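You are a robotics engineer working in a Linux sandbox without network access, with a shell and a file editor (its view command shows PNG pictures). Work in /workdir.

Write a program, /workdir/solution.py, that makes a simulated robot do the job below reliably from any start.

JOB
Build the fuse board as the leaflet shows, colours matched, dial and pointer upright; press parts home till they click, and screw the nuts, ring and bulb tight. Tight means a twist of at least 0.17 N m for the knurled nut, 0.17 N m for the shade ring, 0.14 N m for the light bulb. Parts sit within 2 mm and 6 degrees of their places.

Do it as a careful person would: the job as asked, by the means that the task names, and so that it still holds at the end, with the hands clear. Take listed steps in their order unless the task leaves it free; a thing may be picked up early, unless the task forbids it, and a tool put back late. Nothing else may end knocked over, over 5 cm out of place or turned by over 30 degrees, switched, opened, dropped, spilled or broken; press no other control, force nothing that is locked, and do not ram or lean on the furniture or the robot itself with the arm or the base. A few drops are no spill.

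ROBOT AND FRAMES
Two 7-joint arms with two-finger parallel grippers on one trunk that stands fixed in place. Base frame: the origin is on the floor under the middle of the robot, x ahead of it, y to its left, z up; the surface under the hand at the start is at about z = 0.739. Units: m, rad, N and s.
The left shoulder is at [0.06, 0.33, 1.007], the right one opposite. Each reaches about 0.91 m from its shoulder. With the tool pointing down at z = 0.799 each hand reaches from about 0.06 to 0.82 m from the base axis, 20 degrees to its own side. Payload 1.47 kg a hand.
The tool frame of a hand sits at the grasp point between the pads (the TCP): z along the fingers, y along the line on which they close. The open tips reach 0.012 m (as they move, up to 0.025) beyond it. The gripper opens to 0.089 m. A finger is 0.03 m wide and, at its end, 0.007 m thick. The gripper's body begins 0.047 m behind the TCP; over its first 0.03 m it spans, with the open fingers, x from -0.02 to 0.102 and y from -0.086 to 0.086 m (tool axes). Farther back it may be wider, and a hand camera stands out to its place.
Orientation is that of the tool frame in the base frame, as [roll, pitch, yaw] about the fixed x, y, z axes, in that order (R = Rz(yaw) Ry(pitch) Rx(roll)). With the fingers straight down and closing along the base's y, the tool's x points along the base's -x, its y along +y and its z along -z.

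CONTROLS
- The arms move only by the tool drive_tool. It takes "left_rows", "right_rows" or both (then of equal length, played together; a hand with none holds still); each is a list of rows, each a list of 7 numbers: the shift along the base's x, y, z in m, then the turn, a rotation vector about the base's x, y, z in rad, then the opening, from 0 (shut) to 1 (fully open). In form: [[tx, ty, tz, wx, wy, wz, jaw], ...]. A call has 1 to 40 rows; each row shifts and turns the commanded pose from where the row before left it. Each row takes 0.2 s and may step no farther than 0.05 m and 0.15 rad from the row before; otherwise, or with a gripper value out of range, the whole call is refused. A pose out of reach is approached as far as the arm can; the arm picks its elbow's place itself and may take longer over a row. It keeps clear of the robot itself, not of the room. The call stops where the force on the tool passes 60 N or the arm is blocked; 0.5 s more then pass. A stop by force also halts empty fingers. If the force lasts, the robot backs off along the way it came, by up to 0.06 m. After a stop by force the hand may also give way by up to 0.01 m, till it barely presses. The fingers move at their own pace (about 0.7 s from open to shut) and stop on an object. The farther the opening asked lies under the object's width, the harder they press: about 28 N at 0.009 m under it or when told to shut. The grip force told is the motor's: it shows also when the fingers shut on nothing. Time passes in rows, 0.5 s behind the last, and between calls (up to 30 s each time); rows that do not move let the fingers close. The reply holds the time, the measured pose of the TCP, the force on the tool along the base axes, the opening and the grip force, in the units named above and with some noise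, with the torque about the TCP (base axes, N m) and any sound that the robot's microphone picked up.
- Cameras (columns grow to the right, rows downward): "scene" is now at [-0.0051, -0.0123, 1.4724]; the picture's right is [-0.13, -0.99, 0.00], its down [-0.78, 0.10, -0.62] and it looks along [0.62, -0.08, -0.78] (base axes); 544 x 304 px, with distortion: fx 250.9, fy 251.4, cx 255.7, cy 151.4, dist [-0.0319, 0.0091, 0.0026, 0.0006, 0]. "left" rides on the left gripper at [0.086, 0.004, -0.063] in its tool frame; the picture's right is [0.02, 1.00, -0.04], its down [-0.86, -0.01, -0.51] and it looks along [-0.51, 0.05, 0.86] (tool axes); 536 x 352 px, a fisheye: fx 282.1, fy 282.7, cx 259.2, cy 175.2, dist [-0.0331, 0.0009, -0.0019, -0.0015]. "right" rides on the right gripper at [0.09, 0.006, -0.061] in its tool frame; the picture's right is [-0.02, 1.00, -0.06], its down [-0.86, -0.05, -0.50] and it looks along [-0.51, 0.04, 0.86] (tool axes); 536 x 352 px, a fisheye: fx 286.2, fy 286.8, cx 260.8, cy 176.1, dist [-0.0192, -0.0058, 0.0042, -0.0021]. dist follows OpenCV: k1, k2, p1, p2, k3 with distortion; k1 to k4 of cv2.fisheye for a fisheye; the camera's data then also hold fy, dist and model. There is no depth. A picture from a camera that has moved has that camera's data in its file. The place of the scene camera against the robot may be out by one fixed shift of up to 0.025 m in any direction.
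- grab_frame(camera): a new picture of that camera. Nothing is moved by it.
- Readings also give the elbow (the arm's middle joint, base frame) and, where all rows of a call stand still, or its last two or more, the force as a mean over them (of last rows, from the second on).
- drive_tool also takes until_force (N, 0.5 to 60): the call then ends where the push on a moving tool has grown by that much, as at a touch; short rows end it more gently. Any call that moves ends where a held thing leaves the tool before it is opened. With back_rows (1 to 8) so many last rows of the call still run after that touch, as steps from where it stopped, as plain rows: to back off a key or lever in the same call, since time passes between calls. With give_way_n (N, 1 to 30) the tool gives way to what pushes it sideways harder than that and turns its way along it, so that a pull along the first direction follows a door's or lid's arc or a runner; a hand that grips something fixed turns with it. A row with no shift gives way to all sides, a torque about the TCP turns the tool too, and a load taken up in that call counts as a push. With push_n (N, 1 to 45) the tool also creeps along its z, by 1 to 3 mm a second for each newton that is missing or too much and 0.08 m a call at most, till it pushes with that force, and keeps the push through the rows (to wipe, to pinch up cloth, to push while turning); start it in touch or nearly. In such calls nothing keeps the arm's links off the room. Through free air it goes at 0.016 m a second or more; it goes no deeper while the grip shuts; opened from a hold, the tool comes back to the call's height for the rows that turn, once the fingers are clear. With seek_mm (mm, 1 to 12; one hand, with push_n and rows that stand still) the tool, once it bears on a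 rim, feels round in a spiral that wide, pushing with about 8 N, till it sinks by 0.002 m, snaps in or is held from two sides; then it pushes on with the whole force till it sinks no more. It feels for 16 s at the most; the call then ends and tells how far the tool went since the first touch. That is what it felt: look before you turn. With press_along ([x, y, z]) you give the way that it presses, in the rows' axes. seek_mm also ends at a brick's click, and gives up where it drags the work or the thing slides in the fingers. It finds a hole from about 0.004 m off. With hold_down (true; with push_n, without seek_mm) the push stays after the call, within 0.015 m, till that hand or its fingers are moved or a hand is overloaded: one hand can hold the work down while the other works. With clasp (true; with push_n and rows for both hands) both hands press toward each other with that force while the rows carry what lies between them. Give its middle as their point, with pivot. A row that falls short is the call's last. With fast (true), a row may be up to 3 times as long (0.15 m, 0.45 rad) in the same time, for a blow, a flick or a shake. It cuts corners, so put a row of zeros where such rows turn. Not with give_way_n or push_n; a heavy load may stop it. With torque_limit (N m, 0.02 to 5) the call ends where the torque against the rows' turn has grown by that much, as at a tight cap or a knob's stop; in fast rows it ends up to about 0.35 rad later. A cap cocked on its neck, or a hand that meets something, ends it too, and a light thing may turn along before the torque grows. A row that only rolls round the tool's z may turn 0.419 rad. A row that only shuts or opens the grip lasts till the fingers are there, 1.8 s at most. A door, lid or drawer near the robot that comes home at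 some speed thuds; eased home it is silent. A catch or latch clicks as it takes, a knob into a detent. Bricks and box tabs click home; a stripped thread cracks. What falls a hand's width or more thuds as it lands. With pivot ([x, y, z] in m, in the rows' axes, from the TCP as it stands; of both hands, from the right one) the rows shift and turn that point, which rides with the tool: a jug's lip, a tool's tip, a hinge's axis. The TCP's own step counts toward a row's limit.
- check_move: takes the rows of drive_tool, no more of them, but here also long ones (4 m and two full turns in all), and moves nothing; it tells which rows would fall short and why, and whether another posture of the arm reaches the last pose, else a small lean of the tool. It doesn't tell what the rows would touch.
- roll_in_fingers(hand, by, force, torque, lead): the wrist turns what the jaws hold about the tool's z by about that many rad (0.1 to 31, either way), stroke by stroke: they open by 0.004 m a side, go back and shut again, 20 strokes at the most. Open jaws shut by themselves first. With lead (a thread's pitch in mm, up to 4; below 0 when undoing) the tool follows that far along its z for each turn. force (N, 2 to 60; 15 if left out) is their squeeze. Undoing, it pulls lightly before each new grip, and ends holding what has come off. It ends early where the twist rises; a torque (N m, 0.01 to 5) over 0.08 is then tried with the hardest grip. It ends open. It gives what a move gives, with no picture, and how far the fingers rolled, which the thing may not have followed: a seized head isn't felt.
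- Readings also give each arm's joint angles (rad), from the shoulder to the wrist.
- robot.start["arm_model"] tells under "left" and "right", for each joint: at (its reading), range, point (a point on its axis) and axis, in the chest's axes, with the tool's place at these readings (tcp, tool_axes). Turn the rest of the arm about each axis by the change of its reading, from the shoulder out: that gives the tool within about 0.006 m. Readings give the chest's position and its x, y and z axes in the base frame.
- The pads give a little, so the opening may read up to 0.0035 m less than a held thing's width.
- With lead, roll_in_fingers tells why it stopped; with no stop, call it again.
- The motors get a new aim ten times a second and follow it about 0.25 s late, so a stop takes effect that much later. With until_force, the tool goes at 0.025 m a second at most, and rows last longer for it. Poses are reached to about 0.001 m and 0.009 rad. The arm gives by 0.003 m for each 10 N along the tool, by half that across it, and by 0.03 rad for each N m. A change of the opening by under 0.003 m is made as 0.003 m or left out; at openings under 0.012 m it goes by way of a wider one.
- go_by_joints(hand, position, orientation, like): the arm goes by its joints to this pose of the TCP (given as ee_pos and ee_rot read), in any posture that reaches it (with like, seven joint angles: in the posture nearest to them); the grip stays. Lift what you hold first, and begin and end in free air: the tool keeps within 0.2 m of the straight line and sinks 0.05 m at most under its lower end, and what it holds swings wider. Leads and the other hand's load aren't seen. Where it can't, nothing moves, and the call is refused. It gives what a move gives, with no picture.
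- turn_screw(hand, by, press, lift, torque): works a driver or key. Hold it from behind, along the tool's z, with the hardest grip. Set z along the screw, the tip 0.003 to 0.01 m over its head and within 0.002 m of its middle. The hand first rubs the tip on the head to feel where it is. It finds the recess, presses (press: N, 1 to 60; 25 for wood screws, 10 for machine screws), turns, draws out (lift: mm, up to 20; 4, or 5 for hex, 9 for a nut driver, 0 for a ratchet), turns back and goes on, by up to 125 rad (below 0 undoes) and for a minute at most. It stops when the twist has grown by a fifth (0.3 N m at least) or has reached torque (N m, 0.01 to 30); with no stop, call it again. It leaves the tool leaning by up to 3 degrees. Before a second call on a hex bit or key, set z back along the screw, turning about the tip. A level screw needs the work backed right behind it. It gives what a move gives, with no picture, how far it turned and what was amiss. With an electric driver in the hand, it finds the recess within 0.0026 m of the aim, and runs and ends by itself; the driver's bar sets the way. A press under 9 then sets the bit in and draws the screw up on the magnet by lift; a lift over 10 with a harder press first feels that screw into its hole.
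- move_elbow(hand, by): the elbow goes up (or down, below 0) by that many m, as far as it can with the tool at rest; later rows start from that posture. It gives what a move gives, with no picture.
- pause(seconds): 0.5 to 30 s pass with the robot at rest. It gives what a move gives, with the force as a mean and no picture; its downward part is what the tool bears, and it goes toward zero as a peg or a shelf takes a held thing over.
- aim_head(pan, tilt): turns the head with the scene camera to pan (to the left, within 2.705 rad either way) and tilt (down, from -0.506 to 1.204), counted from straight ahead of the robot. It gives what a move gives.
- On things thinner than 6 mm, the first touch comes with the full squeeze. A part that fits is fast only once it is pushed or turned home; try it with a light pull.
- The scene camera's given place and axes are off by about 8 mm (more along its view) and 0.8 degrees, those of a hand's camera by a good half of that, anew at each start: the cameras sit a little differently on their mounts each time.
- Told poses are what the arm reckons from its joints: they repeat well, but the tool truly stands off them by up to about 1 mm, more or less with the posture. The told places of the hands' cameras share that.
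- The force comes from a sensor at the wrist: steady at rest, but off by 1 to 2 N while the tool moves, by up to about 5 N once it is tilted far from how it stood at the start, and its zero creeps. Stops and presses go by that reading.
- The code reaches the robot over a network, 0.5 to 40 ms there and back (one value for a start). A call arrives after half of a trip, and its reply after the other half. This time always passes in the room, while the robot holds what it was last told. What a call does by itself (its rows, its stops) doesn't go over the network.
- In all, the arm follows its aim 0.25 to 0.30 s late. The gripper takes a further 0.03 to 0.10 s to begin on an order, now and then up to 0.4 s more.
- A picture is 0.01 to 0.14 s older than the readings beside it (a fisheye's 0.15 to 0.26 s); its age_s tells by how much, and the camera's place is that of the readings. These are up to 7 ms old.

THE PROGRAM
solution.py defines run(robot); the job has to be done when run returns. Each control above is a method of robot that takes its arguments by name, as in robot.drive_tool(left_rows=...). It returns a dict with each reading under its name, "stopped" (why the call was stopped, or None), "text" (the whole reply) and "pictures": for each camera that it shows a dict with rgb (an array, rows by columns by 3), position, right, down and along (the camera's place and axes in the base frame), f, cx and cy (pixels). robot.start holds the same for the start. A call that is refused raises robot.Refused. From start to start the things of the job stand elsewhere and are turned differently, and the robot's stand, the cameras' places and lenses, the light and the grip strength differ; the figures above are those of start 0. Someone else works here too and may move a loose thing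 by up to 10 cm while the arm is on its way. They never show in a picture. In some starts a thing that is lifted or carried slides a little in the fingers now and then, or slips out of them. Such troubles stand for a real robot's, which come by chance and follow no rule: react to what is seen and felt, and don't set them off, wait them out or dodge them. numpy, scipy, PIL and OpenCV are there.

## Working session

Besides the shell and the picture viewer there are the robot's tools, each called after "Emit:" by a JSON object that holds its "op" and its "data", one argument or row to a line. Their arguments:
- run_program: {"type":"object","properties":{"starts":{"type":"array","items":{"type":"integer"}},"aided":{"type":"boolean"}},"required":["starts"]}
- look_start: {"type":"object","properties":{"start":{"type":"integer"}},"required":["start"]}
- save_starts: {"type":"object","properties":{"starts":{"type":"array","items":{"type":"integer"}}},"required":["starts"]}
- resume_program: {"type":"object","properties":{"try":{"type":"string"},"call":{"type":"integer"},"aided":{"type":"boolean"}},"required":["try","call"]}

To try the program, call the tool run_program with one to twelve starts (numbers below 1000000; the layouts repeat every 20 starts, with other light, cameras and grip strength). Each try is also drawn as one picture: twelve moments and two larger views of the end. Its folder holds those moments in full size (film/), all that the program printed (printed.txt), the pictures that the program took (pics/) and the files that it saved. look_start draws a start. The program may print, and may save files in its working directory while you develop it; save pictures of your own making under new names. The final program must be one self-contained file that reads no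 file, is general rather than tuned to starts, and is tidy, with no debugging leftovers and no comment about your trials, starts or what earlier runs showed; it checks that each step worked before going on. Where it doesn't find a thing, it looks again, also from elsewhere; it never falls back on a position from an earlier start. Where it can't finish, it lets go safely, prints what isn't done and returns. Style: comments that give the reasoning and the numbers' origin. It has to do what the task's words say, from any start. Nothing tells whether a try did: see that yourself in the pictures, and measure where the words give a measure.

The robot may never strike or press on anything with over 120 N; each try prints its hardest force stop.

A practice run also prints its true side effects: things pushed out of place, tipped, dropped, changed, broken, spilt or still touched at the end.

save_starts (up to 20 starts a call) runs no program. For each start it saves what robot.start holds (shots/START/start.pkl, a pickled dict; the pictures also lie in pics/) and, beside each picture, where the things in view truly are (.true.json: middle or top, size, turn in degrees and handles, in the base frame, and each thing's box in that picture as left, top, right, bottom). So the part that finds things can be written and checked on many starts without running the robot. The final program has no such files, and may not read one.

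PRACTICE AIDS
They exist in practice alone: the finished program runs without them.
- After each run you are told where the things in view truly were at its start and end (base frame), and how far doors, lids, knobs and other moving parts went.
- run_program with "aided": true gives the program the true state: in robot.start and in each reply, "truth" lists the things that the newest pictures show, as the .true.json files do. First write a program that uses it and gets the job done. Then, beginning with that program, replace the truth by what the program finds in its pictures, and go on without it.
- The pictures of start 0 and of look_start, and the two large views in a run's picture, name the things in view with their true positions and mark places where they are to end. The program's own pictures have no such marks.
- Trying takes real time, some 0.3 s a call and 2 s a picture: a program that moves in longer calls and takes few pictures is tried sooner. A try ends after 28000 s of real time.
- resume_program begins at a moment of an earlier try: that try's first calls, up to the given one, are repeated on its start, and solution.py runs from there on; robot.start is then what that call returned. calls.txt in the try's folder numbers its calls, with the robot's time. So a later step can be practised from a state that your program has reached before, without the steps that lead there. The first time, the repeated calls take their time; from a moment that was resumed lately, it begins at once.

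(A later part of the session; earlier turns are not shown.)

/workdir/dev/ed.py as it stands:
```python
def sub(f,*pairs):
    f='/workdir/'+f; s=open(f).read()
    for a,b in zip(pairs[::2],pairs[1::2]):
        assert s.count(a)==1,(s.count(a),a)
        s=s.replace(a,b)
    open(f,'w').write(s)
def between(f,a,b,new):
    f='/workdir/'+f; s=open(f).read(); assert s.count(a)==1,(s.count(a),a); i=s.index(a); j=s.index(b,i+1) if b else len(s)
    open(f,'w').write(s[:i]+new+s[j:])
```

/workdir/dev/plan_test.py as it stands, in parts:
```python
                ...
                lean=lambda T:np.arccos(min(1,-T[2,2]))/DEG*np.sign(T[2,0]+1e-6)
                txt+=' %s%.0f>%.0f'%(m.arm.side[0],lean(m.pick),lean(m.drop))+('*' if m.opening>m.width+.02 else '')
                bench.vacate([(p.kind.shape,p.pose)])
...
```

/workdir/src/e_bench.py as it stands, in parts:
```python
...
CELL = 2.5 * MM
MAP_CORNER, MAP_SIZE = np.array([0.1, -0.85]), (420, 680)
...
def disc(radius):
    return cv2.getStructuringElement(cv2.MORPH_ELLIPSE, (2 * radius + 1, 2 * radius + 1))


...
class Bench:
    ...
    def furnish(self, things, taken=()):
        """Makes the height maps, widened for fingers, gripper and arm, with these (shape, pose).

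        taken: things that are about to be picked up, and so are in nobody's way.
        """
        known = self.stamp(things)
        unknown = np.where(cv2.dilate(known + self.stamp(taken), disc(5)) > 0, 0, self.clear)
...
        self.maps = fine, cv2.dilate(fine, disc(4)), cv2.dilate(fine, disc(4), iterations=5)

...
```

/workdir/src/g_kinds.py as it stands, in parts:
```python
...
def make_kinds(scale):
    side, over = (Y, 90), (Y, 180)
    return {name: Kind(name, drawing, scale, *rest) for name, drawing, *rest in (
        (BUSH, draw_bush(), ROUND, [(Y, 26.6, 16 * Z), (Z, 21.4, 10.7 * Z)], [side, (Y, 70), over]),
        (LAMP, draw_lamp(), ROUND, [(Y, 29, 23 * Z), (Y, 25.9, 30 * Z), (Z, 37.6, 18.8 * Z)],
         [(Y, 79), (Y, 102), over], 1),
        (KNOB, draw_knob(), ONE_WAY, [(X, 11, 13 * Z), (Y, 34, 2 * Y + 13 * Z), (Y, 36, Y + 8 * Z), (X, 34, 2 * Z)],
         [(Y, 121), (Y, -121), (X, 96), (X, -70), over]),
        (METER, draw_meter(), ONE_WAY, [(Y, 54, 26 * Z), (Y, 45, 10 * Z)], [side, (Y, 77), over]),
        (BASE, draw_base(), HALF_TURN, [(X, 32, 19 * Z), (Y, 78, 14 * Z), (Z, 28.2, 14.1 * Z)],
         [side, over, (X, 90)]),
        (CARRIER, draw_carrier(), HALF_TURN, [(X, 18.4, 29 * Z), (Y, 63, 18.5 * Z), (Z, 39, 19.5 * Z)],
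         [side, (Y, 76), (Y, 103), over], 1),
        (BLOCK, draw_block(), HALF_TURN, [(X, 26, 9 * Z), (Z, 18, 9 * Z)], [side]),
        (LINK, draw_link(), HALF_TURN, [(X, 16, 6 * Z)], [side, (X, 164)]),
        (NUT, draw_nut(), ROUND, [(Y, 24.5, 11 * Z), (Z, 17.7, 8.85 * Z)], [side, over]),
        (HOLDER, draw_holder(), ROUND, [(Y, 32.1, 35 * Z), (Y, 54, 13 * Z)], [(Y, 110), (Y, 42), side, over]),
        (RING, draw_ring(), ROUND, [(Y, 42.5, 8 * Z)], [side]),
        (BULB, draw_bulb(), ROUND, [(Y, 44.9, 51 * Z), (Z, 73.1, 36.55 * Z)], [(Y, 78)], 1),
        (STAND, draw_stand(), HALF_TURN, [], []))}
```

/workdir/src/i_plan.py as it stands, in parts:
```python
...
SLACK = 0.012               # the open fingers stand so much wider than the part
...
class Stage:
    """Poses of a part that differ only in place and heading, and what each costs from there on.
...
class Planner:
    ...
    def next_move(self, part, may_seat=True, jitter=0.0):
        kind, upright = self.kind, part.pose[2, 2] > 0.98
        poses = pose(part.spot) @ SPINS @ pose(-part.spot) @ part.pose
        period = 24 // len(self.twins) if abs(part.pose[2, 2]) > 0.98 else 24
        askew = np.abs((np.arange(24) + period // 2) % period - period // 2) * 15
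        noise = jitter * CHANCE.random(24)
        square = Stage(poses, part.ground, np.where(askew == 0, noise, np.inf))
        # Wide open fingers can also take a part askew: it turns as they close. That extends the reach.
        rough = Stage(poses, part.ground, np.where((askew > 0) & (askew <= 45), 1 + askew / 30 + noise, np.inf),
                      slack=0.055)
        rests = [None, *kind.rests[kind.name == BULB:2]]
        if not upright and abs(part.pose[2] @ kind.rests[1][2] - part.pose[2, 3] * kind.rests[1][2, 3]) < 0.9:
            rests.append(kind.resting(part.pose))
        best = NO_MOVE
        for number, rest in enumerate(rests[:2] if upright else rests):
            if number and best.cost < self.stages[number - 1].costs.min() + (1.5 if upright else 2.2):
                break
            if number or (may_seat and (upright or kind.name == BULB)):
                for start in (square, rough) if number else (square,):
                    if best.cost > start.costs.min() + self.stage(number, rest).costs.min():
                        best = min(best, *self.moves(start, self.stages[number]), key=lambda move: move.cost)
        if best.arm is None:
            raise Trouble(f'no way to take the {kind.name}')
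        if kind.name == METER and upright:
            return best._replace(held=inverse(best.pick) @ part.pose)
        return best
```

View /workdir/v/a.png

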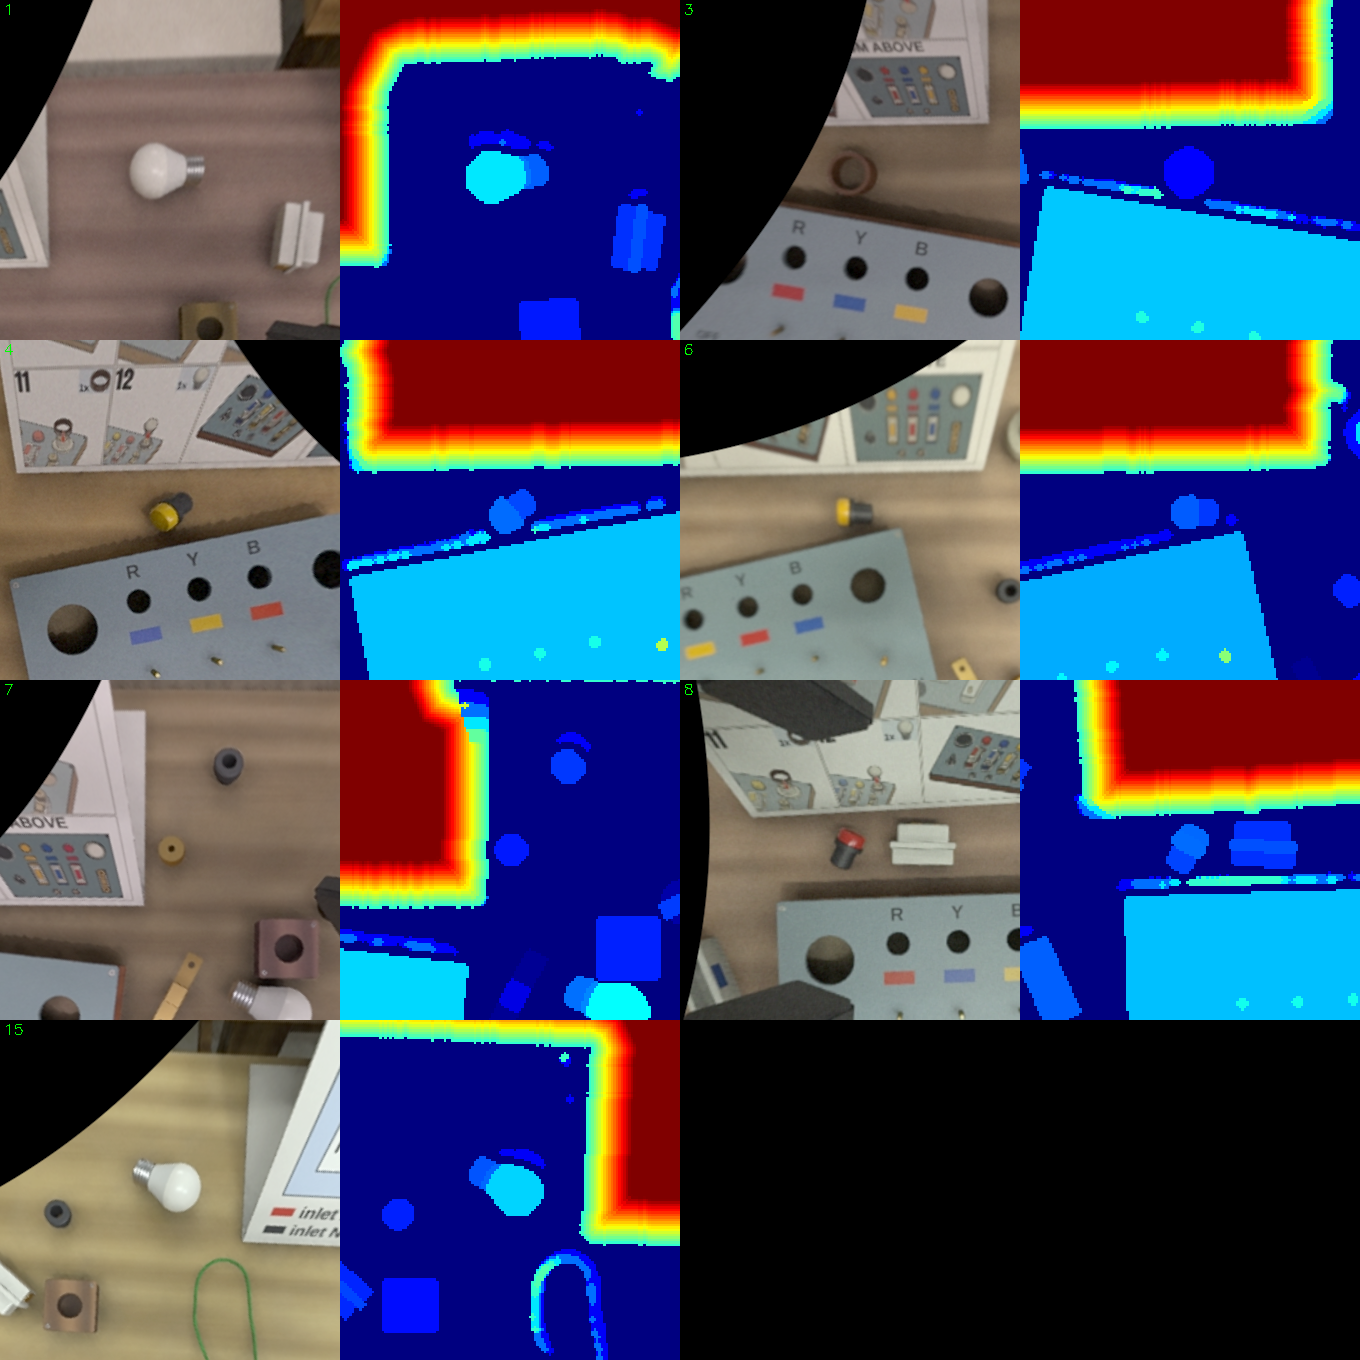

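```bash
cd /workdir/dev && python3 - <<'E'
from ed import *
between('src/e_bench.py',"        # What was never seen through","        self.maps = fine","""        # What was never seen through is taken to rise like the leaflet: by 3 in 2 from its front
        # edge, and steeply from its sides.
        seen, rows = unknown == 0, np.arange(MAP_SIZE[0], dtype='f4')[:, None]
        behind = (rows - np.maximum(np.maximum.accumulate(rows * seen), seen.argmax(0))).clip(0)
        inside = cv2.distanceTransform((~seen).astype('u1'), cv2.DIST_L2, 3)
        ramp = (0.012 + np.minimum(1.5 * behind, 4 * inside) * CELL).astype('f4')
        fine = cv2.dilate(np.maximum(known, np.minimum(unknown, ramp)), disc(1))
""")
sub('src/g_kinds.py',"[(Y, 44.9, 51 * Z)]","[(Y, 44.9, 51 * Z), (Z, 73.1, 36.55 * Z)]")
E
cd ..; python3 dev/plan_test.py 0 1 2 3 4 5 6 7 8 9 > v/o1 & python3 dev/plan_test.py 10 11 12 13 14 15 16 17 18 19 > v/o2; wait; cat v/o1 v/o2
```

```text
0 0.7 3s 
1 0.6 3s 
2 0.7 3s carrier: r52>-38* r8>8 | ring: FAIL[ 0.74 -0.84  0.85] seat 0.729
3 0.7 3s 
4 0.7 3s lamp: r25>25* r41>-38 r0>0
5 0.6 3s 
6 0.6 3s lamp: FAIL[ 0.83 -0.02  0.83] seat 0.750 | ring: FAIL[ 0.73 -0.29  0.67] seat 0.750
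7 0.7 4s nut: FAIL[ 0.84 -0.26  0.78] seat 0.505
8 0.7 4s 
9 0.6 4s 
10 0.7 3s 
11 0.6 3s ring: FAIL[ 0.45 -0.06  0.48] seat 0.732
12 0.7 3s bulb: r3>3* r33>-45
13 0.7 3s 
14 0.6 4s 
15 0.6 3s 
16 0.7 3s 
17 0.7 3s 
18 0.6 3s 
19 0.7 4s ring: FAIL[0.43 0.01 0.48] seat 0.739
```

```bash
cd /workdir/dev && python3 - <<'E'
from ed import *
sub('src/e_bench.py',"fine = cv2.dilate(np.maximum(known, np.minimum(unknown, ramp)), disc(1))","fine = np.maximum(cv2.dilate(known, disc(1)), np.minimum(unknown, ramp))")
sub('src/i_plan.py',"""        # Wide open""","""        tight = Stage(poses, part.ground, square.costs + 0.7, slack=SLACK / 2)
        # Wide open""","(square, rough) if number else (square,)","(square, tight, rough) if number else (square, tight)")
sub('dev/plan_test.py',"else '')","else '*t' if m.opening<m.width+.007 else '')")
E
cd ..; python3 dev/plan_test.py 0 1 2 3 4 5 6 7 8 9 > v/o1 & python3 dev/plan_test.py 10 11 12 13 14 15 16 17 18 19 > v/o2; wait; cat v/o1 v/o2; cat dev/x_lib.py | head -90
```

```text
0 0.7 4s 
1 0.7 3s 
2 0.6 4s carrier: r52>-38* r8>8 | ring: FAIL[ 0.74 -0.84  0.85] seat 0.729
3 0.7 4s 
4 0.6 3s lamp: r25>25* r41>-38 r0>0
5 0.7 4s 
6 0.7 3s lamp: FAIL[ 0.83 -0.02  0.83] seat 0.750 | ring: FAIL[ 0.73 -0.29  0.67] seat 0.750
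7 0.7 5s base: r0>0*t | nut: r-22>-22*t r0>0
8 0.7 4s 
9 0.7 5s base: l0>0*t | base: l0>0*t
10 0.7 3s 
11 0.7 4s ring: FAIL[ 0.45 -0.06  0.48] seat 0.732
12 0.7 4s bulb: r48>-30*t
13 0.7 3s 
14 0.7 4s base: r0>0*t | base: l0>0*t
15 0.7 4s 
16 0.7 4s 
17 0.7 3s block: l-8>-8*t
18 0.7 3s 
19 0.7 5s ring: FAIL[0.43 0.01 0.48] seat 0.739

import pickle,time
np.set_printoptions(precision=4,suppress=True,linewidth=200)
LOG=[]
PLAIN=('clock','left_','right_','chest','head pan','left joints','right joints','stops so far')
class Arm:
    def __init__(s,robot,side):
        s.r,s.side=robot,side; s.read(robot.start); s.jaw=1.0; s.err=np.eye(4)
    def read(s,rep,tag=None):
        n=s.side; s.rep=rep
        s.tool=pose(rep[n+'_ee_pos'],Rotation.from_euler('xyz',rep[n+'_ee_rot']).as_matrix())
        s.q=np.array(rep[n+'_joint angles']); s.gap=rep[n+'_finger_gap']; s.f=np.array(rep[n+'_ft_force']); s.t=np.array(rep[n+'_torque'])
        if tag:
            extra=[l for l in rep['text'].split('\n') if not l.startswith(PLAIN)]
            print('%6.1f'%rep['clock'],n[0],tag,s.tool[:3,3],'F',s.f,'T',s.t,'gap',s.gap,rep[n+'_grasp_force'],'|',rep['stopped'],extra,flush=True)
        return rep
    def rows(s,T=None,gap=None,step=0.04,spin=0.14):
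        if gap is not None: s.jaw=float(np.clip(gap/FULL_GAP,0,1))
        T=s.tool if T is None else T
        d=T[:3,3]-s.tool[:3,3]; w=turn_of(T@inverse(s.tool))
        n=max(1,int(np.ceil(max(np.linalg.norm(d)/step,np.linalg.norm(w)/spin))))
        return [[*map(float,d/n),*map(float,w/n),s.jaw]]*n
    def drive(s,rows,tag='drive',**k):
        return s.read(s.r.drive_tool(**{s.side+'_rows':rows},**k),tag+str(k or ''))
    def go(s,T=None,gap=None,step=0.04,tag='go',still=0,**k):
        rows=s.rows(T,gap,step)
        rep=s.drive(rows+[[0]*6+[s.jaw]]*still,tag,**k)
        if T is not None: print('         miss',((s.tool[:3,3]-T[:3,3])/MM).round(2),(turn_of(s.tool@inverse(T))/DEG).round(2),'q',s.q)
        return rep
    def by(s,d,**k): return s.go(nudged(s.tool,d),**k)
    def ik(s,Ts): return joint_angles(s.side,np.array(Ts))
    def travel(s,T):
        q=s.ik([T])[0]; assert np.isfinite(q).all(),T
        rep=s.r.go_by_joints(hand=s.side,position=list(T[:3,3]),orientation=list(Rotation.from_matrix(T[:3,:3]).as_euler('xyz')),like=list(q))
        s.read(rep,'travel'); print('         miss',((s.tool[:3,3]-T[:3,3])/MM).round(2),(turn_of(s.tool@inverse(T))/DEG).round(2),'dq',s.q-q)
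    def look(s,tag=''):
        rep=s.r.grab_frame(camera=s.side); LOG.append((tag,rep,s.rep))
        v=View(rep['pictures'][s.side],s.side); v.pose=v.told@s.err; v.mask_fingers(s.tool,s.gap,4); s.truth=rep.get('truth',[])
        return v
def down(yaw,lean=0): return turn(yaw*Z)@turn(np.pi*X)@turn(lean*Y)   # tool x at yaw
def truth(arm,name,near):
    arm.look('t '+name)
    c=[t for t in arm.truth if name in t['name']]
    if c:
        t=min(c,key=lambda t:np.linalg.norm(np.array(t['centre'])-near)); t.pop('box',0); print('   TRUTH',t)
def calib(A,B,scale):
    cam=inverse(A.tool)@View(A.r.start['pictures'][A.side],A.side).told
    views=[]
    a0=np.arctan2(*(B[:3,3]-SHOULDER[A.side])[[1,0]])
    for az,el,d in ((0,80,.3),(50,60,.25),(-50,60,.25),(110,80,.25),(-110,80,.25)):
        az,el=a0+az*DEG,el*DEG
        al=np.array([np.cos(el)*np.cos(az),np.cos(el)*np.sin(az),-np.sin(el)]); ri=np.array([-np.sin(az),np.cos(az),0])
        T=pose(B[:3,3]+0.04*Z-al*d,np.array([ri,np.cross(al,ri),al]).T)@turn(np.pi*Z)@inverse(cam)
        if not np.isfinite(A.ik([T])).all(): T=T@cam@turn(np.pi*Z)@inverse(cam)
        if not np.isfinite(A.ik([T])).all(): continue
        try: A.travel(T)
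        except A.r.Refused as e: print('refused',e); continue
        views.append(A.look('cal'))
    E={A.side:np.eye(4)}
    B2,sc=calibrate(draw_board(),B,scale,views,E,(10,8,6,4,3,2,2,2))
    A.err=E[A.side]; print('board',B2[:3,3],turn_of(B2)/DEG,sc,len(views)); return B2,sc
def choose(A,T,S,h,yaws,spins,leans=(0,)):
    best=None
    for y in yaws:
      for l in leans:
        G=pose(h*Z)@down(y,l)
        for sp in spins:
            S2=S@turn(sp*Z); q=A.ik([T@G,nudged(T@G,.1*Z),S2@G,nudged(S2@G,.06*Z)])
            if np.isfinite(q).all():
                c=np.abs(q[:,6]).sum()+10*abs(l)
                if best is None or c<best[0]: best=c,G,S2
    return best[1:]
ROUND=np.arange(12)*30*DEG
def fetch(A,name,shape,T,S,tipz,width,yaws,spins,above,leans=(0,)):
    print('=====',name)
    G,S=choose(A,T,S,tipz+fingertip(width),yaws,spins,leans)
    A.travel(nudged(T@G,.1*Z)); v=A.look(name)
    T2=fit(shape,T,[v]); print('   fit',(T2[:3,3]-T[:3,3])/MM,turn_of(T2@inverse(T))/DEG)
    A.go(T2@G,width+0.016,step=.025); A.go(gap=0,tag='shut'); H=inverse(A.tool)@T2; H[1,3]=0
    A.by(.1*Z)
    A.travel(nudged(S@inverse(H),.06*Z)); A.go(nudged(S@inverse(H),above*Z)); v=A.look('hover '+name)
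    T3=fit(shape,A.tool@H,[v],FLAT,(8,6,4,3,2,2)); print('   inhand',(inverse(A.tool)@T3-H)[:3,3]/MM,turn_of(inverse(A.tool)@T3@inverse(H))/DEG)
    return S,H
def dump(): pickle.dump(LOG,open('log.pkl','wb'))
```

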